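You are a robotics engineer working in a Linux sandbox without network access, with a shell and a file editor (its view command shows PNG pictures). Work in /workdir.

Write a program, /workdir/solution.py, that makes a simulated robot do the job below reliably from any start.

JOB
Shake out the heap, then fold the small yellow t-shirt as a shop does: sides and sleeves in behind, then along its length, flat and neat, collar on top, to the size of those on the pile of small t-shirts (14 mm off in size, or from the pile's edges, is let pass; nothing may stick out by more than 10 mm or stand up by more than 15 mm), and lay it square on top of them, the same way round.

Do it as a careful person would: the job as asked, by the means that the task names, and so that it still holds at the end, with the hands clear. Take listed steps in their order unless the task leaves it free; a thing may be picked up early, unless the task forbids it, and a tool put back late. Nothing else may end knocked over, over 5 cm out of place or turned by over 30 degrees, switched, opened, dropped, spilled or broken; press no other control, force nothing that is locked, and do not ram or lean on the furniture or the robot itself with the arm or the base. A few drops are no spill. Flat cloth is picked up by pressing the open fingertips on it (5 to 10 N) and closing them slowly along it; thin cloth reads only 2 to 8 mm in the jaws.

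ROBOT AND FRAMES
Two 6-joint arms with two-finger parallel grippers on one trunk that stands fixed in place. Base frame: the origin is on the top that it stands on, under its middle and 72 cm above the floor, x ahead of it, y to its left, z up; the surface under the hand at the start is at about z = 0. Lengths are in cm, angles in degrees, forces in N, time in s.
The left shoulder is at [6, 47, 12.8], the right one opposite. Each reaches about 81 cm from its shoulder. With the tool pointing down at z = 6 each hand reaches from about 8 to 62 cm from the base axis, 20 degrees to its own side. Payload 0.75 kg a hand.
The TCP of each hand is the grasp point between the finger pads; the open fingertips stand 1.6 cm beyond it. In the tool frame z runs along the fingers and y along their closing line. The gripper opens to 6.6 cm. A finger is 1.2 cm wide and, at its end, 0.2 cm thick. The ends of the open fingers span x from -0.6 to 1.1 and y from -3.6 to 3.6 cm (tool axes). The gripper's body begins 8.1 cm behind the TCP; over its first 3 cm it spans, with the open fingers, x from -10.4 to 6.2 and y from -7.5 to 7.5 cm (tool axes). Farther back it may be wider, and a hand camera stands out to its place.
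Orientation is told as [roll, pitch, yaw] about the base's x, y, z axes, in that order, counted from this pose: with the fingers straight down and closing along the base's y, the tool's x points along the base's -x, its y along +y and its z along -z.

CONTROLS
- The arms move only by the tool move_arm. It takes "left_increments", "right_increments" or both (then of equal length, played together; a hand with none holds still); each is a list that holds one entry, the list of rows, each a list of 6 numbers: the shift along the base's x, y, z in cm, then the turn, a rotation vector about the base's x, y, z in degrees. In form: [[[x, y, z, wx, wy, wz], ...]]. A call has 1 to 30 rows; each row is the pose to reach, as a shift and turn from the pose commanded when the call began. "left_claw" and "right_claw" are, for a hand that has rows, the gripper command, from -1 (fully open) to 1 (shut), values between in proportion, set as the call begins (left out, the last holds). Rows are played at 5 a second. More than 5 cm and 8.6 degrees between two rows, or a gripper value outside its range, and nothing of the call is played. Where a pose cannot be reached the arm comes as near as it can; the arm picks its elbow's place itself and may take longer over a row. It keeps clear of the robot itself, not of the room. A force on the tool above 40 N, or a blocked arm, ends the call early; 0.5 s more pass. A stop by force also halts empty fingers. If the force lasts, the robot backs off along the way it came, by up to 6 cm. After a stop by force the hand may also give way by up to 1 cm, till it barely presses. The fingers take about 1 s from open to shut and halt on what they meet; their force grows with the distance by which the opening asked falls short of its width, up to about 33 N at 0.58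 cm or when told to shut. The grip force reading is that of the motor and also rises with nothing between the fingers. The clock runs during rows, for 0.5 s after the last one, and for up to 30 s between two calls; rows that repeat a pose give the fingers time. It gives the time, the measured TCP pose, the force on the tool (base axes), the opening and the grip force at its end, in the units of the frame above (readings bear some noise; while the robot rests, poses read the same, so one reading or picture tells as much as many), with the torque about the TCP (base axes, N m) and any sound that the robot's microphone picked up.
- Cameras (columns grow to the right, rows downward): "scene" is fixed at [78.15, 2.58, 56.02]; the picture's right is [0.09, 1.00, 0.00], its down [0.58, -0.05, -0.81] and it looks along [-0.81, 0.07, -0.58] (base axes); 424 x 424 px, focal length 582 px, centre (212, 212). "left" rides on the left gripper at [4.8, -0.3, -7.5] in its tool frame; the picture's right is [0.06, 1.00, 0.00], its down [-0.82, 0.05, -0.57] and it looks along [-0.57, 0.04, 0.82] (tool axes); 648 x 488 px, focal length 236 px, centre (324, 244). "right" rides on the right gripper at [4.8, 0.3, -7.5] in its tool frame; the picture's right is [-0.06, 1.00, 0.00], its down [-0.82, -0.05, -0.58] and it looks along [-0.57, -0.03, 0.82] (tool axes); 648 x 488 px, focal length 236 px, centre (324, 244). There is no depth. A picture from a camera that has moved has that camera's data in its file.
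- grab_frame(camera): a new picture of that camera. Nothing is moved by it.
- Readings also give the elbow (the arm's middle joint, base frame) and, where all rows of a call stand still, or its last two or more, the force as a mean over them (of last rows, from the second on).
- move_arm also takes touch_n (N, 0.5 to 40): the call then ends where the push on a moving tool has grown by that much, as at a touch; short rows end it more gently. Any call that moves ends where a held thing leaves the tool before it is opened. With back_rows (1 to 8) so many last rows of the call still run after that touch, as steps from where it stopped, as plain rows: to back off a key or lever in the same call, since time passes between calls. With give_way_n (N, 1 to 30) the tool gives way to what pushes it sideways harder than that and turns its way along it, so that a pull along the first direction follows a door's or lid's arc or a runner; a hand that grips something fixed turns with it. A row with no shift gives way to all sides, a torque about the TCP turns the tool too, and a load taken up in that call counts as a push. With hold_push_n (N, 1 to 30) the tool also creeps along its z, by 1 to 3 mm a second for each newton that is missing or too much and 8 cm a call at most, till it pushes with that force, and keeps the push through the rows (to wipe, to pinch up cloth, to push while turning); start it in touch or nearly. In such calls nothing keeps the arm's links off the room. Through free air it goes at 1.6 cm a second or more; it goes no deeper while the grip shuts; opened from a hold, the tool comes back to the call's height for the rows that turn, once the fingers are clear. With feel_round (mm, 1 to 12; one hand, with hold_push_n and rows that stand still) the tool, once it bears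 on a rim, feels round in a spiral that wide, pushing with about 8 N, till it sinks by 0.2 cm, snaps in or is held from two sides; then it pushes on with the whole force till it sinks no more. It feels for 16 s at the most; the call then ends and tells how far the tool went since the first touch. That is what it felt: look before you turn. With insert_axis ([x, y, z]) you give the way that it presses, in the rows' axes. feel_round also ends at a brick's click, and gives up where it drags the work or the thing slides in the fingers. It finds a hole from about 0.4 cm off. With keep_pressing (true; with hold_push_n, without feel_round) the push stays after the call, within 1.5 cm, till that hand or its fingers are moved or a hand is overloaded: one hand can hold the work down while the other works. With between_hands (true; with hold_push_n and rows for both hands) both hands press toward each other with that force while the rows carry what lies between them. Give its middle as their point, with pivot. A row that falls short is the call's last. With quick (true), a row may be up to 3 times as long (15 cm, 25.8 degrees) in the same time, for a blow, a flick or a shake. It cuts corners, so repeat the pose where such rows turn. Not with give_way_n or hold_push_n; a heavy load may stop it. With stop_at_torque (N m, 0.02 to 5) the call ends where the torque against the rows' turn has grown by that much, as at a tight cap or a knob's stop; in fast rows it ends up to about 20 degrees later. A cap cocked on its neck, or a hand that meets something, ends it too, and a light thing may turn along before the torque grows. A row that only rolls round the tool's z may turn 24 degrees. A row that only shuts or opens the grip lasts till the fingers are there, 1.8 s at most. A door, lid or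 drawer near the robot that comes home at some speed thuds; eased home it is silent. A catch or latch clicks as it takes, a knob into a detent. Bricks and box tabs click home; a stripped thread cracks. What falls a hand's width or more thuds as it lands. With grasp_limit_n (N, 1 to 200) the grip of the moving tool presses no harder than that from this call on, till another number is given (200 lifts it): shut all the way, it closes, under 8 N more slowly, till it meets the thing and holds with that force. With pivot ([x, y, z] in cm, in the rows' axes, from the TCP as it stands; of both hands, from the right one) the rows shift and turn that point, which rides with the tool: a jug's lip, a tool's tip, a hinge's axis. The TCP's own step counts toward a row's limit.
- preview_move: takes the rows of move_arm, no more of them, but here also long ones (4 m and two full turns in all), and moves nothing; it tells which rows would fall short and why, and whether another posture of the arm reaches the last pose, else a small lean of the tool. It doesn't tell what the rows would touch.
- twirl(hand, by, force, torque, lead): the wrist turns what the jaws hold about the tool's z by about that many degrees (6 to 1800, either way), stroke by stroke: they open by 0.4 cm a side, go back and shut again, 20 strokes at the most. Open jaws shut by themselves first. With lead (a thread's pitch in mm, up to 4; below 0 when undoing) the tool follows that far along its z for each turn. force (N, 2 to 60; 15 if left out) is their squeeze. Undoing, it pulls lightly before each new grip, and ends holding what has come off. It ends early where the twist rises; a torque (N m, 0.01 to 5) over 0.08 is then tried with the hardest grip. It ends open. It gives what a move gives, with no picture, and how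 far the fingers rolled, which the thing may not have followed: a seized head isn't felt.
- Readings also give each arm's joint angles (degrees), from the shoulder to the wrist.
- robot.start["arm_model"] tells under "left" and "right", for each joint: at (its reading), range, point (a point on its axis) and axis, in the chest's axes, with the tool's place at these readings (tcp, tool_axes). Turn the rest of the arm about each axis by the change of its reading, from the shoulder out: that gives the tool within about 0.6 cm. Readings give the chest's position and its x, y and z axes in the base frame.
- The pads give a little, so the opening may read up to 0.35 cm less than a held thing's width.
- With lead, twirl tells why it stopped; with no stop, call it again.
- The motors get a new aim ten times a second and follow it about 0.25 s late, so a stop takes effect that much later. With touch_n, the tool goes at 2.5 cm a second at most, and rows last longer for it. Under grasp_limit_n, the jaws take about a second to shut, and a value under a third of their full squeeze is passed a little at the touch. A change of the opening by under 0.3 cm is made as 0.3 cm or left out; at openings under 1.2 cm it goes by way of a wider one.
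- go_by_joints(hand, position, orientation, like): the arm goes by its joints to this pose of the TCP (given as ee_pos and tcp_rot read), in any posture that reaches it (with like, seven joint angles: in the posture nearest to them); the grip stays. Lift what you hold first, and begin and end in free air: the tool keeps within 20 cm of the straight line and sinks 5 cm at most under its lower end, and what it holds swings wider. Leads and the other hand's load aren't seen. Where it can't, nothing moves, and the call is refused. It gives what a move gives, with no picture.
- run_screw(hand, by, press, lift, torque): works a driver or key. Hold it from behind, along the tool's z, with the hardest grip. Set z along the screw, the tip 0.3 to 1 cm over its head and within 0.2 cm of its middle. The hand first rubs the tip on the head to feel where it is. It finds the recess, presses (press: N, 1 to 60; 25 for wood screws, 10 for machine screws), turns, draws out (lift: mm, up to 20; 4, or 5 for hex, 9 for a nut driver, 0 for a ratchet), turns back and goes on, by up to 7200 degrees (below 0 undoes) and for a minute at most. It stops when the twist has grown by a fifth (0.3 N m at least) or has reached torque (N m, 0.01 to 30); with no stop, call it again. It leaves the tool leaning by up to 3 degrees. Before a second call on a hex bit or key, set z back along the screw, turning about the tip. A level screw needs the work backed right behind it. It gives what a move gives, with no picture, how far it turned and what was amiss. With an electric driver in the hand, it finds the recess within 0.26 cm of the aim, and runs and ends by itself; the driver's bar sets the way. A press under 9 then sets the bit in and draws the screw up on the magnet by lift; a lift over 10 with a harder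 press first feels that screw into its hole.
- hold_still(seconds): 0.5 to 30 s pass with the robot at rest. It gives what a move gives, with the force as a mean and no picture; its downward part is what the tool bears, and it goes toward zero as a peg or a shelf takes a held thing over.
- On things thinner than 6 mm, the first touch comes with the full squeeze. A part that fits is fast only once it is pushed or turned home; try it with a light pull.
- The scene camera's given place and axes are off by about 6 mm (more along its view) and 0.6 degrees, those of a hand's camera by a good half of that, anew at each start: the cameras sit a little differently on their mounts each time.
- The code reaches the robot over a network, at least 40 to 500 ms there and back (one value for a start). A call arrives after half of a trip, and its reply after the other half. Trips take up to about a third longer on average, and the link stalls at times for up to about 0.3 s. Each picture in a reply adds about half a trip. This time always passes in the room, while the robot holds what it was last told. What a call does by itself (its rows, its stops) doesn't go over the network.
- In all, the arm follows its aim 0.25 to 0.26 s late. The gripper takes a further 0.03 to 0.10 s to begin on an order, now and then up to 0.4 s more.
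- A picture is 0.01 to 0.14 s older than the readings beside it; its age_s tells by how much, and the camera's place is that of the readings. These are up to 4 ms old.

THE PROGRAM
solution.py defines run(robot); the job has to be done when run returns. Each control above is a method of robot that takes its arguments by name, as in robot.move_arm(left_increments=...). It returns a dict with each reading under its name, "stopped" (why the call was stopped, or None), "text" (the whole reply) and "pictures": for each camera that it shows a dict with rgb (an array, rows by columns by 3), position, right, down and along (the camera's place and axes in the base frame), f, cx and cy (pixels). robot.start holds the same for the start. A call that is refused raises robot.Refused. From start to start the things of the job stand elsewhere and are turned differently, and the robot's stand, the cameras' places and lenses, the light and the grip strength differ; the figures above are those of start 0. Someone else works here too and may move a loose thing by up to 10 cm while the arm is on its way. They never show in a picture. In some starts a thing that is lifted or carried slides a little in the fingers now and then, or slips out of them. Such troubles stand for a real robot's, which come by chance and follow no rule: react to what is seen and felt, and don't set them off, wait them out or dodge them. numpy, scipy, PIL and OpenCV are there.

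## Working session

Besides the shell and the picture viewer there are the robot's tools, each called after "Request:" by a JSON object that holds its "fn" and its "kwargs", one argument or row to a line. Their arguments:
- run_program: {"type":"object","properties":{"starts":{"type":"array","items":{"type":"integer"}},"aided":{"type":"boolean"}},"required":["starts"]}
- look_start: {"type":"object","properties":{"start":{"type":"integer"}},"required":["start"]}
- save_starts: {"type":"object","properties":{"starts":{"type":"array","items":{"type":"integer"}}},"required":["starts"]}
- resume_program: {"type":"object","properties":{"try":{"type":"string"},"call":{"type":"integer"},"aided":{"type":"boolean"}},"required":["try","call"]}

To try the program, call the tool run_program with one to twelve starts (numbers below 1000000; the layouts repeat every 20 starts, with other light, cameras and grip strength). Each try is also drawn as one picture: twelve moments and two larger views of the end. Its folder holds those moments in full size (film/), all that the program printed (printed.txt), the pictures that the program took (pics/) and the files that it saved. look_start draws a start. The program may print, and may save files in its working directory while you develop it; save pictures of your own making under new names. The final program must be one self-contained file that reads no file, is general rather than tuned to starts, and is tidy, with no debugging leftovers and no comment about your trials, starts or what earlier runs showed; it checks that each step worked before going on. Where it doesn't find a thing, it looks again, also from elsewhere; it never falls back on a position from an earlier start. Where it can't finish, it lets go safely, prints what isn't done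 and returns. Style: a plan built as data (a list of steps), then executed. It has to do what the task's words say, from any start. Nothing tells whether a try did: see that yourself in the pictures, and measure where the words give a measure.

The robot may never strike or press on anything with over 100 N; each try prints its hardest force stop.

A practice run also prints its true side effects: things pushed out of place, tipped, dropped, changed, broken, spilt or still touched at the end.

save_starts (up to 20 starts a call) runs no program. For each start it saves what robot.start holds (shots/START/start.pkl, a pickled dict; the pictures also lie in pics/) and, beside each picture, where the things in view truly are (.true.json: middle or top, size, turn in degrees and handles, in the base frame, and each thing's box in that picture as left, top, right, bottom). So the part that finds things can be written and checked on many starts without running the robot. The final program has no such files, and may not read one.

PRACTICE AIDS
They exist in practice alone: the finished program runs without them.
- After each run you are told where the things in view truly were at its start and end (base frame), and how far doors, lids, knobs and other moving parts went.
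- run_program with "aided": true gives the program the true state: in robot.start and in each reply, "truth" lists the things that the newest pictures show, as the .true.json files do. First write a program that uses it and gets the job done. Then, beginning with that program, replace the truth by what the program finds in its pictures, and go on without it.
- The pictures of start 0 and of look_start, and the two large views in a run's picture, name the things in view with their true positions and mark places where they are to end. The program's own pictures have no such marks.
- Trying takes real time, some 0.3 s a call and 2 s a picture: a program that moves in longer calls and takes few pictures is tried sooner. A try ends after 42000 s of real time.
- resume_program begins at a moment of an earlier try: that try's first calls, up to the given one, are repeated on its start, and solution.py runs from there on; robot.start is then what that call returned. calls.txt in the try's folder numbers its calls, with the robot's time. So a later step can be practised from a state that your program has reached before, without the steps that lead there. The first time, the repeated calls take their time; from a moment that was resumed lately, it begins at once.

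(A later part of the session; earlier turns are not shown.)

```bash
cd /workdir && cat solution.py dev/ex.py dev/rec.py
```

```text
import sys; sys.path.insert(0,'/workdir/dev')
from ex import *
def run(robot):
    R=Rec(robot); A=Hands(R); n=start_number()%20
    k=[0,3,4,6,15,1,12,17,2,5,9,10].index(n)
    mode='SSUHSFUSHSUF'[k]; U=mode=='U'; j=[0,1,0,0,2,2,1,3,1,4,2,5][k]
    where=['mid','top','end','mid'][j%4]; tilt=[30,0,30][j%3]; whem=[7.3,6.6][j//2%2]-1.0*(mode=='H'); mover=['pin','press','pin','mid','pin'][k%5]; lead=[24,24,0,18,0][k%5]
    R.say('variant',mode,where,tilt,whem,mover,lead)
    T=lambda i:at(R.shirt['own_corners'][i]); now=lambda:A.state['t']
    C=Cloth(calibrate(A))
    def true_pile():
        p=R.things['folded white t-shirt']; return Box(at(p['centre']),p['yaw']+90,16.3,17.8)
    p=true_pile(); yl=max(p.frame.point((a,d))[1] for a in(-8,8) for d in(-9,9)); y0=float(np.clip(yl+22,1,8)); y1=float(np.clip(yl+19.5,2,6))
    def goal(g):
        one_left=norm(g['left'].point-T(1))<norm(g['left'].point-T(0))
        if mode!='S': return np.array([29.5,y0-2*U,0]),180 if one_left!=U else 0
        if not one_left: return np.array([30.5,y1,0]),54
        if abs(T(0)[1]-T(1)[1])<17 and done[-2:]==['hem','hem']: return None
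        return np.array([31,4,0]),-58
    def end_at(i,r=2.5):
        E=[e for e in C.loose_ends() if norm(e.point-T(i))<r]; return min(E,key=lambda e:norm(e.point-T(i))) if E else None
    def sleeve_end(F,s):
        pl=F.place(C.patch.outline); i=np.argmax(s*pl[:,0]-0.7*np.maximum(pl[:,1]-15,0)); return pl[i]*[s,1]
    done=[]; M=None
    while now()<125:
        try:
            if done: C=A.survey()
            M=best_match(C.patch); F=M.frame; e=[end_at(i,3) for i in range(4)]
            right=abs(wrap(F.up-azimuth(at(R.shirt['neck'])-(T(0)+T(1))/2)))<25 and M.filled>0.55
            down=F.place(T(1))[0]>F.place(T(0))[0]
            neck=min(M.near(NECK,s,4) for s in (1,-1)); out=[sleeve_end(F,s)[0] for s in (1,-1)]; hem=min(M.near(HEM_CORNER,s,5) for s in (1,-1))
            R.say('state',round(M.filled,2),right,down,round(neck,2),round(hem,2),np.round(out,1),[x is not None for x in e])
            if right and down!=U and M.filled>0.8 and neck>0.35 and hem>0.4 and (U or min(out)>14) and (mode!='S' or abs(wrap(F.up-240))<25): break
            if right and neck>0.5 and hem<0.3 and done[-1]!='shoulders' and done[-2:]!=['shoulders','fail']:
                done.append('shoulders'); G=[Grip(F.point((9.5,end_of(C,F,-1,s*9.5,.5)+1.2),s),F.up,90,3.2) for s in(1,-1)]
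                fling(A,C,G,18,33,lambda g:(np.array([30,y0,0]),0 if k%2 else 180),y0,1)
            elif e[0] and e[1] and done and done[-2:]!=['hem','fail']:
                done.append('hem'); fling(A,C,[corner_grip(x,play=45) for x in e[:2]],23.5,33,goal,y0,0)
            else:
                if not done:
                    E=[x for x in C.loose_ends() if 4<norm(x.point-T(3))<9 and norm(x.point-T(0))<norm(T(3)-T(0))-3 and x.worth>0.3]
                    e[3]=end_at(3,3.5)
                    if E and not e[3]: e[3]=E[0]
                pairs=[(i,j) for i,j in ((2,3),(1,2),(0,3),(0,2),(1,3)) if e[i] and e[j] and (not done or done[-1]!=(i,j))]
                ends=[e[i] for i in pairs[0]] if pairs else max(itertools.combinations(C.loose_ends(),2),key=lambda p:p[0].worth*p[1].worth*norm(p[0].point-p[1].point)*np.random.uniform(.5,1))
                done.append(pairs[0] if pairs else 'any')
                fling(A,C,[corner_grip(x,1.3,45) for x in ends],None,28,lambda g:(np.array([31,y0-1,0]),180) if k%2 else (np.array([32,y0,0]),0),y0,1,False)
            R.say('did',done[-1])
        except Setback as s:
            R.say('setback',done[-1:],s); A.let_go(); done.append('fail')
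            if done.count('fail')>4: return
    else:
        A.survey(); return
    def fold_over(s,kinds,off):
        a,d=sleeve_end(F,s); flat=M.near(CUFF_TOP,s,4)>0.5
        if flat and where!='top': d+={'mid':3.0,'end':4.6}[where]; a=edge_at(C,F,s,d,.4)
        elif not flat: d-=0.8
        dh=end_of(C,F,1,s*10.5)-1.8; ah=edge_at(C,F,s,dh)
        G=[];to={}
        for kind,a,d,w,z in (('s',a,d,8.0+off[0],1.6),('h',ah,dh,whem+off[1],2.0)):
            if kind in kinds:
                g=Grip(F.point((a-.8,d),s),F.up+90,30,3.0); G.append(g); to[id(g)]=(a-.8,2*w+1.25-(a-2.3)+(1.0 if kind=='h' else .7),d,z)
        R.say('plan',s,flat,np.round(list(to.values()),1).tolist())
        def route(g):
            st=[{} for _ in range(4)]
            for h in g:
                a0,a1,d,z1=to[id(g[h])]; H=.42*(a0-a1)+1.3
                for q,(u,z,t) in zip(st,((.13,.6,0),(.5,1,.3),(.83,.65,.8),(1,0,1))):
                    q[h]=wish(at(F.point((a0+u*(a1-a0),d),s),z*H+(1-z)*z1*u),0,t*tilt,F.up+90*s)
            return st
        g=A.take(C,G,route); A.carry(route(g),step=2.5)
        for h in g: A.look(h)
        A.let_go(2.0,-s*4*F.axes[0]+.3*UP)
    def tuck_under(s,kinds,off):
        w=(8.2+off[0],7.4+off[1])
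        G=[Grip(F.point((w[0],end_of(C,F,-1,s*w[0],.5)+2.0),s),F.up+90,30+30*fails,3.0),Grip(F.point((w[1],end_of(C,F,1,s*w[1])-1.0),s),F.up+90,15+30*fails,3.0)]
        def route(g):
            st=[{} for _ in range(5)]
            for h in g:
                a,d=F.place(g[h].point)*[s,1]; d+=.4*np.sign(d-17)
                for q,(u,z,t) in zip(st,((1.5,5,0),(10,14.5,.3),(11,12,.5),(3,3.5,1),(-.5,1.4,1))): q[h]=wish(at(F.point((a-1.2-u,d),s),z),0,t*30,F.up-90*s)
            return st
        g=A.take(C,G,route); W=route(g); A.carry(W[:2],step=4); A.look('scene')
        for h in g: A.look(h)
        A.carry(W[2:],step=3)
        for h in g: A.look(h)
        A.let_go(2.0,s*1*F.axes[0]+.5*UP)
    lim=[-30,30]; off=(0,0); todo=[(s,c) for s in(1,-1) for c in {'H':'hs','F':'sh'}.get(mode,['sh'])]; fails=0
    while todo and fails<3:
        s,kinds=todo.pop(0)
        try: (tuck_under if U else fold_over)(s,kinds,off); R.say('folded',s,kinds); lim[s>0]=8*s
        except Setback as x:
            R.say('setback',s,kinds,x); fails+=1
            if 'cannot' in str(x) and not U: todo=[(s,c) for c in kinds]+todo; continue
            if not A.yaws or A.aim[next(iter(A.yaws))].tip[2]<1: todo.insert(0,(s,kinds))
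            A.let_go()
        C=A.survey(.8); F=Match(C.patch,F,np.c_[np.clip(PATTERN[:,0],*lim),PATTERN[:,1]]).frame
        R.say('edges',[[round(edge_at(C,F,t,d),1) for d in (5,12,17,25,32)] for t in (1,-1)],R.shirt['top_z'])
        if s==1: off=np.clip([8-edge_at(C,F,1,10,4),whem-edge_at(C,F,1,31)],-.8,.8)
    for attempt in range(2):
      try:
        top=end_of(C,F,-1,0,6); bottom=end_of(C,F,1,0,4); R.say('strip',top,bottom)
        if U:
            d=(top+bottom)/2-.3; G=[Grip(F.point((edge_at(C,F,s,d)-1.5,d),s),F.up,15,4.0) for s in (1,-1)]
            path=[(d,6),(d-2,19),(d-15,19),(d-13,14),(d-2,4.5),(d+2.5,2)]; up=F.up
        else:
            G=[Grip(F.point((edge_at(C,F,s,top+4.5)-1.7,top+[2.8,3.6][j%2]),s),F.up,15,3.6) for s in (1,-1)]; up=F.up+180
            d0=F.place(G[0].point)[1]; d1=bottom-.7-(d0+1.8-top)-1.6; r=(d1-d0)/2
            path=[(d0+u*2*r,z) for u,z in ((.1,.4*r),(.3,.77*r),(.53,.94*r),(.75,.78*r),(.91,.5*r),(1,3.3))]
        def route(g): return [{h:wish(at(F.point((F.place(g[h].point)[0],d)),z),0,(30 if U else tilt)*max(i-2,0)/3,F.up) for h in g} for i,(d,z) in enumerate(path)]
        g=A.take(C,G,route); W=route(g); A.carry(W[:3],step=4 if U else 3); A.look('scene'); A.carry(W[3:],step=3)
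        for h in g: A.look(h)
        A.let_go(2.6,(1 if U else 4)*F.axes[1]+1.2*UP); R.say('folded length'); break
      except Setback as s:
        R.say('setback length',s); A.let_go(); C=A.survey(.8)
        if end_of(C,F,1,0,9)-end_of(C,F,-1,0,9)<30: return
    def measure(c,up,z):
        nonlocal C
        V=look_round(A,at(c,z),up=up); C=Cloth(V,z); B=fit_box(C.patch,up); p=true_pile()
        R.say('box',np.round(B.centre,1),round(wrap(B.up)),round(B.width,1),round(B.length,1),'out',round(B.beyond(C.patch.outline).max(),1),'top',R.shirt['top_z'],'rel',np.round(p.frame.place(B.centre),1),round(wrap(B.up-p.up)))
        return B
    def true_up(): return azimuth(at(R.shirt['neck'])-at(R.shirt['centre']))
    C=A.survey(2.0); B=measure(C.patch.centre,up,2.0)
    def slide(B,c,up,floor):
        spin=wrap(up-B.up); N=int(max(abs(spin)/30,norm(c-B.centre)/8))+1; z=floor+1.0
        route=lambda g:[{'right':wish(at(B.centre+(c-B.centre)*u,z),spin*u)} for u in np.linspace(0,1,N+1)[1:]]
        g,A.yaws,poses=choose_holds([Grip(B.centre,B.up,90,6.6)],route,('right',)); q=poses['right']
        A.go(*way(A.aim,{'right':above(q).shifted(floor*UP)}),step=10,rest=1,gaps={'right':6.6}); A.take_stock('right')
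        A.go({'right':q.shifted(z*UP)},step=3); A.look('right'); A.go(*route_poses(A.aim,A.yaws,route(g)),step=3); A.look('right'); A.let_go(6.6)
    try:
        pile=true_pile()
        if mover=='press':
            c=B.centre+np.array([38-B.centre[0],min(0,pile.centre[1]+30-B.centre[1]),0]); slide(B,c,pile.up+20,0); R.say('did slide'); B=measure(c,true_up(),2.0)
        spot=lambda b:np.array([0,b.length/2-1.2]) if mover=='mid' else np.array([1.6-b.width/2,b.length/2-1.6])
        pin0=B.frame.point(spot(B)); pin1=pile.frame.point(spot(B)); phi0=azimuth(B.centre-pin0); phi1=azimuth(pile.centre-pin1)
        r=norm(pin0-B.centre)-2; pin1=pin1+2*heading(phi1)
        def route(g):
            W=[{'right':wish(at(p,float(np.interp(pile.beyond(p),[3,9],[5.8,1.6]))),(f-phi0)*follow,20,f)} for p,f in path]
            return W+[{'right':wish(at(path[-1][0],5.0),(path[-1][1]-phi0)*follow,30,phi1)}]
        G=[Grip(pin0,phi0,45 if mover!='mid' else 15,4.5)]
        for le,follow in ((lead,1),(lead/3,1),(0,1),(0,.5),(0,0)):
            path,ld=tow_path(pin0,phi0,pin1,phi1,r+42/r,le,pile); R.say('tow',ld,follow,len(path),round(phi0),round(phi1))
            try: choose_holds(G,route,('right',)); break
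            except Setback: pass
        g=A.take(C,G,route,('right',),flat=False); W=route(g); N=len(W)
        cuts=[0]+[c for c in (N-11,N-7,N-4) if c>0]+[N]
        for a,b in zip(cuts,cuts[1:]): A.carry(W[a:b],step=3); A.look('left'); A.look('right')
        A.let_go(3.0,-2.5*heading(phi1)+1.5*UP); R.say('did tow')
        B=measure(pile.centre,true_up(),6.0); pile=true_pile()
        if norm(B.centre-pile.centre)<6:
            slide(B,pile.centre,pile.up,4.0); R.say('did adjust'); B=measure(pile.centre,true_up(),6.0)
    except Setback as s: R.say('setback transfer',s); A.let_go()
    A.park()
from core import *
from rec import *
def P(h,x,y,z,yaw=None,lean=0):
    p=np.array([x,y,z],float); a=outward(h,p)
    return Pose(p,attitude(a if yaw is None else yaw,lean,a))
CAL=[{'left':P('left',22,14,21,0),'right':P('right',30,-35,21,0)},
     {'left':P('left',38,14,16,-90),'right':P('right',34,-30,28,90)},
     {'left':P('left',36,14,26,-50,28),'right':P('right',32,-16,18,60,0)},PARK]
def calibrate(A):
    V=[A.look(c,p) for c,p in A.robot.start['pictures'].items()]
    for st in CAL:
        A.move(st,step=10,rest=1); V+=[A.look(h) for h in HANDS]
    A.errors,s=fit_camera_errors(V); A.robot.say('cal',s,{k:np.round(v,3).tolist() for k,v in A.errors.items()})
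    for h in HANDS: A.take_stock(h)
    return V
def corner_grip(c,inset=1.4,play=30,gap=3.5): return Grip(c.point+inset*c.inward,azimuth(c.inward)+90,play,gap)
def fling(A,C,grips,span,drop,end,y0,shakes=2,flat=True,speed=6):
    """span None: feel for it. end(grips)-> x at which the hands end"""
    def route(g,sp=None):
        if end(g) is None: return None
        mid,course=end(g); line=90+(course+90)%180-90; u=heading(course)
        d=g['left'].point-g['right'].point; spin=line-90-wrap(azimuth(d)-90); sp=sp or span or norm(d)
        row=lambda c,z,w=sp,f=1:{h:wish(at(c+SIDE[h]*w/2*heading(line-spin*(1-f)),z),spin*f) for h in HANDS}
        c0=(g['left'].point+g['right'].point)/2; c=(c0+mid)/2; e=mid+(drop-1)/2*u
        return [{h:wish(at(g[h].point+.2*(mid-c0),7)) for h in HANDS},row(c,drop/2+7,min(sp,norm(d)),.3),row(mid,drop+4,sp,.7),row(mid-5*u,drop+4),row(e-(drop+2)*u,drop+3.5),row(e-(drop+1.5)*u,drop+.5),row(e-6*u,3.5,sp-.5),row(e,1.0,sp-1)]
    g=A.take(C,grips,route,flat=flat); sp=span
    if not span:
        sp=norm(g['left'].point-g['right'].point); A.carry(route(g,sp-2)[:4],step=8)
        for h in HANDS: A.take_stock(h)
        while sp<36:
            sp=min(sp+3.5,36); A.carry(route(g,sp)[3:4]); m=norm(A.pose('left').tip-A.pose('right').tip)
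            A.robot.say('stretch',round(sp,1),round(m,1),round(sp-m,2))
            if sp-m>1.8 and m>20: sp=m-2; break
    else: A.carry(route(g)[:4],step=8)
    if shakes: A.play({h:[A.aim[h].shifted(-6*UP),A.aim[h].shifted(-6*UP),A.aim[h],A.aim[h]]*shakes for h in HANDS},quick=True)
    A.look('scene')
    A.carry(route(g,sp)[4:],step=speed); A.let_go(); return sp
def look_round(A,c,sights=((8,90),(35,0),(35,120),(35,240)),up=0):
    V=[]
    for slant,b in sights:
        for q in viewpoints(c,slant,b+up)[:6]:
            try: W=way(A.aim,{'right':q})
            except Setback: continue
            A.go(*W,step=10,rest=1,gaps={'right':6.6}); V.append(A.look('right')); break
    return V
def edge_at(C,F,s,d,band=1.0):
    pl=F.place(C.patch.outline); k=abs(pl[:,1]-d)<band
    return (s*pl[k,0]).max() if k.any() else 8.
def end_of(C,F,s,a,band=1.0):
    pl=F.place(C.patch.outline); k=abs(pl[:,0]-a)<band
    return s*(s*pl[k,1]).max() if k.any() else 17+17*s
def tow_path(pin0,phi0,pin1,phi1,L,lead,pile):
    """pin path (point, trailer azimuth)"""
    Q0=pin0+L*heading(phi0); Qf=pin1+L*heading(phi1); best=None
    for ld in np.arange(lead,-1,-3.):
        Q1=Qf+ld*heading(phi1); mid=azimuth(Q0-Q1); t1=wrap(mid-phi0); t2=wrap(phi1-mid); out=[]
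        for a in np.linspace(0,t1,int(abs(t1)/20)+2)[1:]: out.append((Q0,phi0+a))
        for q in np.linspace(Q0,Q1,int(norm(Q1-Q0)/4)+2)[1:]: out.append((q,phi0+t1))
        for a in np.linspace(0,t2,int(abs(t2)/20)+2)[1:]: out.append((Q1,phi0+t1+a))
        if ld>0:
            for q in np.linspace(Q1,Qf,int(ld/4)+2)[1:]: out.append((q,phi0+t1+t2))
        out=[(q-L*heading(f),f) for q,f in out]
        if max(p[0] for p,_ in out)<56 and Q1[0]<56: return out,ld
    return out,ld
"""Development only: wraps the robot and records every call."""
import time, pickle, json, numpy as np, os, traceback
class Rec:
    def __init__(s,robot):
        s._r=robot; s.start=robot.start; s.Refused=robot.Refused; s.t0=time.time(); s.n=0; s.f=open('trace.txt','w'); s.p=open('log.pk','wb'); s.last=robot.start
        s.things={}; s._truth(robot.start); s.dump(dict(what='start',reply=robot.start))
    def dump(s,e): pickle.dump(e,s.p); s.p.flush()
    def _truth(s,r):
        for t in r.get('truth') or []: s.things[t['name']]=t
    @property
    def shirt(s): return s.things.get('small yellow t-shirt')
    def say(s,*a): print('  >>',*a,file=s.f,flush=True); s.dump(dict(what='say',text=' '.join(map(str,a)),n=s.n))
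    def __getattr__(s,name):
        def call(**k):
            r=getattr(s._r,name)(**k); s.n+=1; s._truth(r)
            if 'left_ee_pos' in r: s.last=r
            who='/'.join(f.name for f in traceback.extract_stack()[:-1] if f.name not in('<module>','run','play','move','main','call','<lambda>','_run_code','_run_module_as_main'))
            s.dump(dict(what=name,n=s.n,who=who,args=k,reply=r,last={a:b for a,b in s.last.items() if a!='pictures'}))
            o={a:b for a,b in k.items() if 'incr' not in a}
            print(f"#{s.n} {who} {o} t={r.get('t')} real={time.time()-s.t0:.0f}",file=s.f)
            if 'left_ee_pos' in r:
                for h in ('left','right'):
                    if h+'_increments' in k: print('     ',h,len(k[h+'_increments'][0]),r[h+'_ee_pos'],r[h+'_tcp_rot'],'F',r[h+'_ft_force'],'gap',r[h+'_finger_gap'],r[h+'_grasp_force'],file=s.f)
                extra=r['text'].split('chest axes')[1].split('\n')[1:]
                if extra or r['stopped']: print('      !!',r['stopped'],extra,file=s.f)
                t=s.shirt
                if t: print('      shirt',t['own_corners'],t['neck'],t['lies_open'],t['top_z'],file=s.f)
            s.f.flush()
            return r
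        return call
def start_number():
    import re
    m=re.search(r'start(\d+)',os.getcwd()); return int(m.group(1)) if m else 0
def load(run):
    out=[]
    with open(f'/workdir/runs/{run}/log.pk','rb') as f:
        while True:
            try: out.append(pickle.load(f))
            except EOFError: return out
```

```bash
cd /workdir && cat dev/fake.py dev/dry.sh dev/show.py dev/seq.py dev/raw.py dev/tr.py dev/t5.py dev/t4.py
```

```text
"""Kinematic stand-in with a paper shirt: only for catching crashes, reach and row limits."""
import pickle, numpy as np, sys, os, importlib.util, json, glob, cv2
from scipy.spatial.transform import Rotation as Rot
import core
from core import at,norm,unit,heading,azimuth,Frame,UP
class Fake:
    class Refused(Exception): pass
    def __init__(s,n):
        s.start=pickle.load(open(f'/workdir/shots/{n%20}/start.pkl','rb')); s.T={}; s.rng=np.random.default_rng(n)
        for f in glob.glob(f'/workdir/shots/{n%20}/pics/*.true.json'):
            for t in json.load(open(f))['things']: s.T[t['name']]=t
        s.start['truth']=list(s.T.values()); s.st=dict(s.start); s.k=0; s.X=None; s.held={}; s.top=0; s.up=1
        g=np.array([(a,d) for a in np.arange(-21,21,.3) for d in np.arange(0,36,.3) if cv2.pointPolygonTest(np.float32(core.PATTERN),(a,d),True)>=.2])
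        H,C=core.HEM_CORNER,core.CUFF_TOP
        s.U=np.r_[[(-H[0],H[1]),H,C,(-C[0],C[1]),core.NAPE],g]
        s.fl=np.array([norm(s.U-(a,7.8))<1 for a in(-4.4,0,4.4)])
    def truth(s):
        if s.X is not None: s.T['small yellow t-shirt']=dict(s.T['small yellow t-shirt'],own_corners=s.X[:4].round(1).tolist(),neck=s.X[4].round(1).tolist())
        return list(s.T.values())
    def tip(s,h):
        M=Rot.from_euler('xyz',s.st[h+'_tcp_rot'],degrees=True).as_matrix(); return np.array(s.st[h+'_ee_pos'])-1.6*M[:,2],M
    def grab_frame(s,camera):
        p=dict(s.start['pictures'][camera])
        if camera!='scene':
            t,M=s.tip(camera); M0=Rot.from_euler('xyz',s.start[camera+'_tcp_rot'],degrees=True).as_matrix(); D=M@M0.T
            p['position']=s.st[camera+'_ee_pos']+D@np.subtract(p['position'],s.start[camera+'_ee_pos'])
            for k in('right','down','along'): p[k]=D@p[k]
        im=np.zeros_like(p['rgb']); im[:]=(170,115,70); ax=np.array([p['right'],p['down'],p['along']]).T
        def dots(X,col):
            L=(X-p['position'])@ax; L=L[L[:,2]>2]
            for l in L: cv2.circle(im,(int(16*(p['cx']-.5+p['f']*l[0]/l[2])),int(16*(p['cy']-.5+p['f']*l[1]/l[2]))),int(16*.25*p['f']/l[2]),col,-1,shift=4)
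        w=s.T['folded white t-shirt']; u=w['yaw']+90; F=Frame(at(w['centre'],3.5)+8.9*heading(u),u); k=(abs(s.U[:,0])<8)&(s.U[:,1]<17.6)
        dots(F.point(s.U[k]),(215,212,208))
        for f,c in zip(s.fl,((215,70,60),(130,80,170),(215,70,60))): dots(F.point(s.U[f]),c)
        X=s.X
        if X is None:
            c=np.array(s.T['small yellow t-shirt']['own_corners'])[[0,2,3]]; X=np.array([at(c[0]+a*(c[1]-c[0])+b*(c[2]-c[0]),.3) for a in np.arange(0,1,.012) for b in np.arange(0,1-a,.012)])
        dots(X,(190,165,70))
        if s.X is not None and s.up:
            for f,c in zip(s.fl,((215,90,60),(130,90,140),(215,90,60))): dots(X[f],c)
        p['rgb']=im; return {'pictures':{camera:p},'text':'taken','truth':s.truth()}
    def drop(s):
        A=np.array(list(s.held.values())); B=np.array([at(s.tip(h)[0]) for h in s.held])
        if s.top>26 and len(A)==2:
            U=s.U[[2,3]][::s.rng.choice([1,-1])] if s.X is None else s.U[[norm(s.X-a).argmin() for a in A]]
            e=unit(U[0]-U[1]); q=s.U-U.mean(0); E=unit(B[0]-B[1]); N=np.cross(E,UP); N*=np.sign(N@([29,4,0]-B.mean(0))); d=q@[e[1],-e[0]]
            s.X=B.mean(0)+np.outer(q@e,E)+np.outer(abs(d) if s.X is None else d*np.sign(d.mean()),N)+.3*UP
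            s.up=np.cross(s.X[4]-s.X[0],s.X[1]-s.X[0])[2]<0
        elif s.X is None: pass
        elif s.top>20:
            e=unit(at(s.X.mean(0))-A[0]); u=heading(s.T['folded white t-shirt']['yaw']+90); q=s.X-A[0]; s.X=B[0]+np.outer(q@e,u)+np.outer(q@np.cross(e,UP),np.cross(u,UP))+5*UP; s.up=1
        elif norm(A-B).max()>5 and norm(B-at(s.X.mean(0))).min()<norm(A-at(s.X.mean(0))).max()+3:
            for a,b in zip(A,B):
                e=unit(a-b); d=(s.X-(a+b)/2)@e; k=(d>0)&((norm(s.X-a)<14)|(norm(a-b)>26)); s.X=s.X-np.outer(2*d*k,e)
        s.held={}; s.top=0
    def move_arm(s,**k):
        s.st=dict(s.st); s.k+=1
        if any(k.get(h+'_claw',1)<1 for h in s.held): s.drop()
        for h in('left','right'):
            if h+'_increments' not in k: continue
            rows=np.array(k[h+'_increments'][0]); assert 1<=len(rows)<=30; q=3 if k.get('quick') else 1
            a=np.r_[np.zeros((1,6)),rows]; assert np.linalg.norm(np.diff(a[:,:3],axis=0),axis=1).max()<=5*q,'step'
            r=Rot.from_rotvec(a[:,3:],degrees=True); assert np.degrees((r[1:]*r[:-1].inv()).magnitude()).max()<=8.6*q,'turn'
            R0=Rot.from_euler('xyz',s.st[h+'_tcp_rot'],degrees=True)
            if h in s.held: s.top=max(s.top,s.st[h+'_ee_pos'][2]+rows[:,2].max()-1.6)
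            s.st[h+'_ee_pos']=list(np.round(s.st[h+'_ee_pos']+rows[-1,:3],2)); s.st[h+'_tcp_rot']=list(np.round((r[-1]*R0).as_euler('xyz',degrees=True),1))
            if h+'_claw' in k:
                assert -1<=k[h+'_claw']<=1; s.st[h+'_finger_gap']=max(.4,3.3*(1-k[h+'_claw']))
                if k[h+'_claw']==1: s.held[h]=at(s.tip(h)[0])
        s.st['t']+=len(rows)*.2+.7+2*('hold_push_n' in k); s.st['truth']=s.truth()
        return s.st
if __name__=='__main__':
    sp=importlib.util.spec_from_file_location('sol','/workdir/solution.py'); m=importlib.util.module_from_spec(sp); sp.loader.exec_module(m)
    import ex
    for mod in (ex,core,m): mod.fit_camera_errors=lambda V:({k:0*v for k,v in core.SPREAD.items()},{'left':999,'right':999})
    for n in sys.argv[1:]:
        os.makedirs(f'/tmp/f_start{n}',exist_ok=True); os.chdir(f'/tmp/f_start{n}'); f=Fake(int(n)); m.run(f); print(n,'t',round(f.st['t']),'off',None if f.X is None else np.round((f.X.min(0)+f.X.max(0))/2-f.T['folded white t-shirt']['centre'],1))
        os.system("grep '>>' trace.txt | grep -i 'setback' | cut -c1-150; rm -f log.pk")
#!/bin/bash
cd /workdir && ./build.sh; cd dev; L=("$@"); h=$(( (${#L[@]}+1)/2 ))
OMP_NUM_THREADS=1 python3 fake.py ${L[@]:0:$h} > /tmp/a.txt 2>&1 &
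OMP_NUM_THREADS=1 python3 fake.py ${L[@]:$h} > /tmp/b.txt 2>&1; wait
for n in $@; do echo -n "== $n "; grep '>>' /tmp/f_start$n/trace.txt | grep 'variant\|did\|setback\|folded\|tow' | cut -c6-80 | tr '\n' ';'; echo; done; grep -hv '>>' /tmp/a.txt /tmp/b.txt
from core import *; from rec import load; from mont import mont
import ast, sys
def rd(last,h):
    a=Arms.__new__(Arms); a.state=last; return a.reading(h) if h in HANDS else None
def errors_of(log):
    t=[e['text'] for e in log if e['what']=='say' and e['text'].startswith('cal')]
    return {k:np.array(v) for k,v in ast.literal_eval(t[-1][t[-1].rindex('{'):]).items()}
def view_of(e,err):
    c,p=next(iter(e['reply']['pictures'].items())); v=View(c,p,rd(e['last'],c),*([e['last'].get(c+'_finger_gap')] if View.__init__.__code__.co_argcount>4 else [])); v.correct(err[c]); v.n=e['n']; v.who=e['who']
    v.truth=next((t for t in e['reply'].get('truth') or [] if 'yellow' in t['name']),None); return v
def looks(log,who=''): return [e for e in log if e['what']=='grab_frame' and who in e['who']]
def top(v,c=(32,4),half=28,s=7,z=0.3):
    X,Y=np.meshgrid(c[0]+half-np.arange(2*half*s)/s,c[1]+half-np.arange(2*half*s)/s,indexing='ij')
    im=np.ascontiguousarray(v.sample(v.rgb[...,::-1],np.stack([X,Y,0*X+z],-1)).astype(np.uint8))
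    px=lambda p:(int(round((c[1]+half-p[1])*s)),int(round((c[0]+half-p[0])*s)))
    if getattr(v,'truth',None):
        for p,col in zip(v.truth['own_corners']+[v.truth['neck']],[(0,0,255),(255,0,0),(0,160,0),(255,0,255),(0,0,0)]): cv2.circle(im,px(v.spots(v.pixels(np.array(p)),z)),2,col,-1)
    return im,px
def draw(C,M=None,c=(32,4),half=28,s=7,ends=True):
    ims=[top(v,c,half,s,C.z) for v in C.views[-2:]]; px=ims[0][1]
    X,Y=np.meshgrid(c[0]+half-np.arange(2*half*s)/s,c[1]+half-np.arange(2*half*s)/s,indexing='ij'); G=np.stack([X,Y,0*X+C.z],-1)
    W=[v.sample(v.open_pixels(),G)*1e6/(1+norm(G-v.place))+1e-9 for v in C.views[-2:]]
    im=np.ascontiguousarray(np.where((W[0]>=W[-1])[...,None],ims[0][0],ims[-1][0]))
    if M is not None:
        for p,w in zip(M.frame.point(M.PLACES)[::2],M.support[::2]): cv2.circle(im,px(p),1,(0,255,0) if w>.6 else (0,0,255),-1)
    if ends:
        for e in C.loose_ends():
            cv2.line(im,px(e.point),px(e.point+2*e.inward),(255,0,0),1); cv2.putText(im,f'{e.worth*10:.0f}',px(e.point-2*e.inward),0,.4,(255,255,255),1)
    return im
def surveys(log,who='survey'):
    err=errors_of(log); L=looks(log,who); out=[]
    for e in L:
        if out and out[-1][-1].n==e['n']-1: out[-1].append(view_of(e,err))
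        else: out.append([view_of(e,err)])
    return out
if __name__=='__main__':
    who,cam,cols=sys.argv[1],sys.argv[2],int(sys.argv[3]); ims=[];labs=[]
    for run in sys.argv[4:]:
        log=load(run); err=errors_of(log)
        for e in looks(log,who):
            if cam not in e['args']['camera']: continue
            v=view_of(e,err); ims.append(top(v)[0]); labs.append(f"{run[9:]} #{v.n}")
    mont(ims,'/workdir/view/a.jpg',cols,min(392,1900//cols),labs)
from show import *
import sys
def seq(run,maxn=None):
    log=load(run); ims=[];labs=[]; S=surveys(log)
    says=[e for e in log if e['what']=='say' and e['text'].split()[0] in('did','setback','folded')]
    last=0
    for V in S[:maxn]:
        C=Cloth(V); t=[e['text'].replace('did ','').replace('setback','X').replace("'",'')[:34] for e in says if last<=e['n']<V[0].n]; last=V[0].n
        ims.append(draw(C,None,(31,4),27,ends=False)); labs.append(f"{run[9:]}#{V[0].n} "+(t[-1] if t else ''))
    return ims,labs
if __name__=='__main__':
    cols=int(sys.argv[2]); I=[];L=[]
    for n in sys.argv[3:]:
        i,l=seq(f'{sys.argv[1]}_start{n}'); I+=i; L+=l
    mont(I,'/workdir/view/a.jpg',cols,min(378,1960//cols),L)
from show import *
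import sys
ims=[];labs=[]
for a in sys.argv[3:]:
    run,ns=a.split(':'); log=load(run); want=set()
    for p in ns.split(','):
        q=list(map(int,p.split('-'))); want|=set(range(q[0],q[-1]+1))
    for e in looks(log):
        if e['n'] in want: ims.append(next(iter(e['reply']['pictures'].values()))['rgb'][:,:,::-1]); labs.append(f"{run[9:]} #{e['n']} {e['args']['camera']} {e['who'][-20:]}")
ims=[i[:424,42:606] if i.shape[1]>500 else np.pad(i,((0,0),(70,70),(0,0))) for i in ims]
mont(ims,'/workdir/view/a.jpg',int(sys.argv[1]),int(sys.argv[2]),labs)
import sys; from rec import load; import numpy as np
run=sys.argv[1]; a,b=int(sys.argv[2]),int(sys.argv[3]); J='j' in sys.argv[4:]
f=lambda v,d=0:' '.join(f'{x:.{d}f}' for x in v)
for e in load(run):
    if not a<=e.get('n',0)<=b: continue
    if e['what']=='say': print('  >>',e['text'][:200])
    if e['what'] in('move_arm','hold_still','go_by_joints'):
        r=e['reply']; k=e['args']; s=f"#{e['n']} {e['who'].split('/')[-1]} t{r['t']}"
        for h in('left','right'):
            if h+'_increments' in k: s+=f" |{h[0].upper()} {f(r[h+'_ee_pos'],1)} F {f(r[h+'_ft_force'])} g{r[h+'_finger_gap']}"+(f" j {f(r[h+'_joint angles'])}" if J else '')
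        t=[t for t in r.get('truth') or [] if 'yellow' in t['name']]
        if t and not J: s+=' || '+', '.join(f(p) for p in t[0]['own_corners'])
        if r['stopped']: s+=' !!'+r['stopped'][11:110]
        print(s)
from t3 import *
import ex
class Stop(Exception): pass
class Probe:
    def take(s,C,G,route,**k):
        cnt.clear(); t=time.time()
        try:
            g,y,p=choose_holds(G,route); L=route_poses(p,y,route(g))
            raise Stop(' '.join(f"{h[0]}{np.round(g[h].point[:2])} "+'/'.join(f"{np.degrees(np.arccos(min(q[h].rot[2,2],1))):.0f}" for q in [p]+L) for h in g)+f' {time.time()-t:.1f}s')
        except Setback: raise Stop('FAIL '+str([[len(holds(h,g)) for h in HANDS] for g in G])+str(cnt.most_common(2))+f' {time.time()-t:.1f}s')
def hem(F,goal,cross=False):
    G=[Grip(F.point((11.7,33.2),s),F.up+s*45,45,3.5) for s in(1,-1)]
    try: ex.fling(Probe(),None,G,23.5,33,lambda g:None if cross and g['left'].point[1]>g['right'].point[1] else goal,0)
    except Stop as e: return str(e)
fr=lambda x,y,up:Frame(np.array([x,y,0])+17*heading(up),up)
if __name__=='__main__':
  for y1 in (2,4,6):
    for F in (fr(26,5,180),fr(37,5,0),fr(30.5,y1,234)): print(y1,F.up,hem(F,(np.array([30.5,y1,0]),54)))
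    print('cross',hem(fr(31,4,122),(np.array([30.5,y1,0]),54),True))
  for F in (fr(26,5,180),fr(37,5,0),fr(30.5,4,234)): print('side',hem(F,(np.array([31,4,0]),-58)))
from t3 import *
ln=lambda q:f"{np.degrees(np.arccos(min(q.rot[2,2],1))):.0f}"
def tryit(G,route):
    cnt.clear()
    try:
        g,y,p=choose_holds(G,route); L=route_poses(p,y,route(g))[-1]
        return ' '.join(f"{h[0]}{ln(p[h])}>{ln(L[h])}" for h in g)
    except Setback: return 'FAIL'
def side2(F,s):
    r=side(F,s); return 'FAIL' if 'FAIL' in r else ' '.join(w[0] if ':' in w else w.split('@')[0]+'>'+w.split('>')[1].split('@')[0] for w in r.split())
def length(F):
    G=[Grip(F.point((6.3,3),s),F.up,15,3.6) for s in (1,-1)]
    return tryit(G,lambda g:[{h:wish(at(F.point((F.place(g[h].point)[0],d)),z)) for h in g} for d,z in((5,5),(16,12),(27.5,3.3))])
def lay(F):
    s=np.sign(F.axes[0][1]+1e-6); st=[]
    try:
        for d,z in((0,32),(17,16),(33.5,1)):
            st.append(eased({h:Pose(at(F.point((11.7,d),s*SIDE[h]),z),attitude(F.up-90*s*SIDE[h])) for h in HANDS}))
        return ' '.join(ln(q['left'])+'/'+ln(q['right']) for q in st)
    except Setback: return 'FAIL%d'%len(st)
for up in (45,60,120,135,210,225,240,255,300,315,330):
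  for x0 in (29,33):
    for y0 in(0,4,8):
        F=Frame(np.array([x0,y0,0])+17*heading(up),up)
        print(up,x0,y0,'|',lay(F),'|',side2(F,1),'|',side2(F,-1),'|',length(F))
```

```bash
cd /workdir/dev && OMP_NUM_THREADS=1 python3 seq.py 006 6 12 0 3 && cat t3.py && ls ../runs/006_start12 ../runs/006_start12/film
```

```text
import core, sys, collections, numpy as np, time
from core import *
oe,op=core.eased,core.passable
cnt=collections.Counter()
fm=lambda st:str({h[0]:(np.round(p.tip).astype(int).tolist()) for h,p in st.items()})
def e2(st):
    try: return oe(st)
    except Setback:
        cnt['E '+fm(st)]+=1; raise
ow=core.way
def w2(a,b,h=2):
    try: return ow(a,b,h)
    except Setback:
        if h==2: cnt['W '+fm(a)+fm(b)]+=1
        raise
core.eased=e2; core.way=w2
def side(F,s,tilt=0,play=15):
    G=[];to={}
    for a,d,a1 in((17.6,13.3,2),(11.9,32.5,6)):
        g=Grip(F.point((a,d),s),F.up+90,play,3.0); G.append(g); to[id(g)]=(a,a1,d,2)
    def route(g):
        st=[{} for _ in range(4)]
        for h in g:
            a0,a1,d,z1=to[id(g[h])]; H=.42*(a0-a1)+1.3
            for q,(u,z,t) in zip(st,((.13,.6,0),(.5,1,.3),(.83,.65,.8),(1,0,1))):
                q[h]=wish(at(F.point((a0+u*(a1-a0),d),s),z*H+(1-z)*z1*u),0,t*tilt,F.up+90*s)
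        return st
    cnt.clear()
    try:
        g,y,p=choose_holds(G,route); L=route_poses(p,y,route(g))[-1]
        ln=lambda q:f"{np.degrees(np.arccos(min(q.rot[2,2],1))):.0f}@{azimuth(-q.rot[:,2]):.0f}"
        return ' '.join(f"{h[0]}:{round(wrap(y[h]))} {ln(p[h])}>{ln(L[h])}" for h in g)
    except Setback: return 'FAIL '+str([[len(holds(h,g)) for h in HANDS] for g in G])+str(cnt.most_common(2))
if __name__=='__main__':
  for up in (0,180,200,220):
    for y0 in(1,8):
        F=Frame(np.array([29.5,y0,0])+17*heading(up),up)
        for s in(1,-1): print(up,y0,s,side(F,s))
../runs/006_start12:
calls.txt
film
film.png
log.pk
pics
printed.txt
solution.py
trace.txt

../runs/006_start12/film:
00_0s.png
01_22s.png
02_34s.png
03_49s.png
04_69s.png
05_87s.png
06_99s.png
07_118s.png
08_141s.png
09_177s.png
10_198s.png
11_229s.png
```

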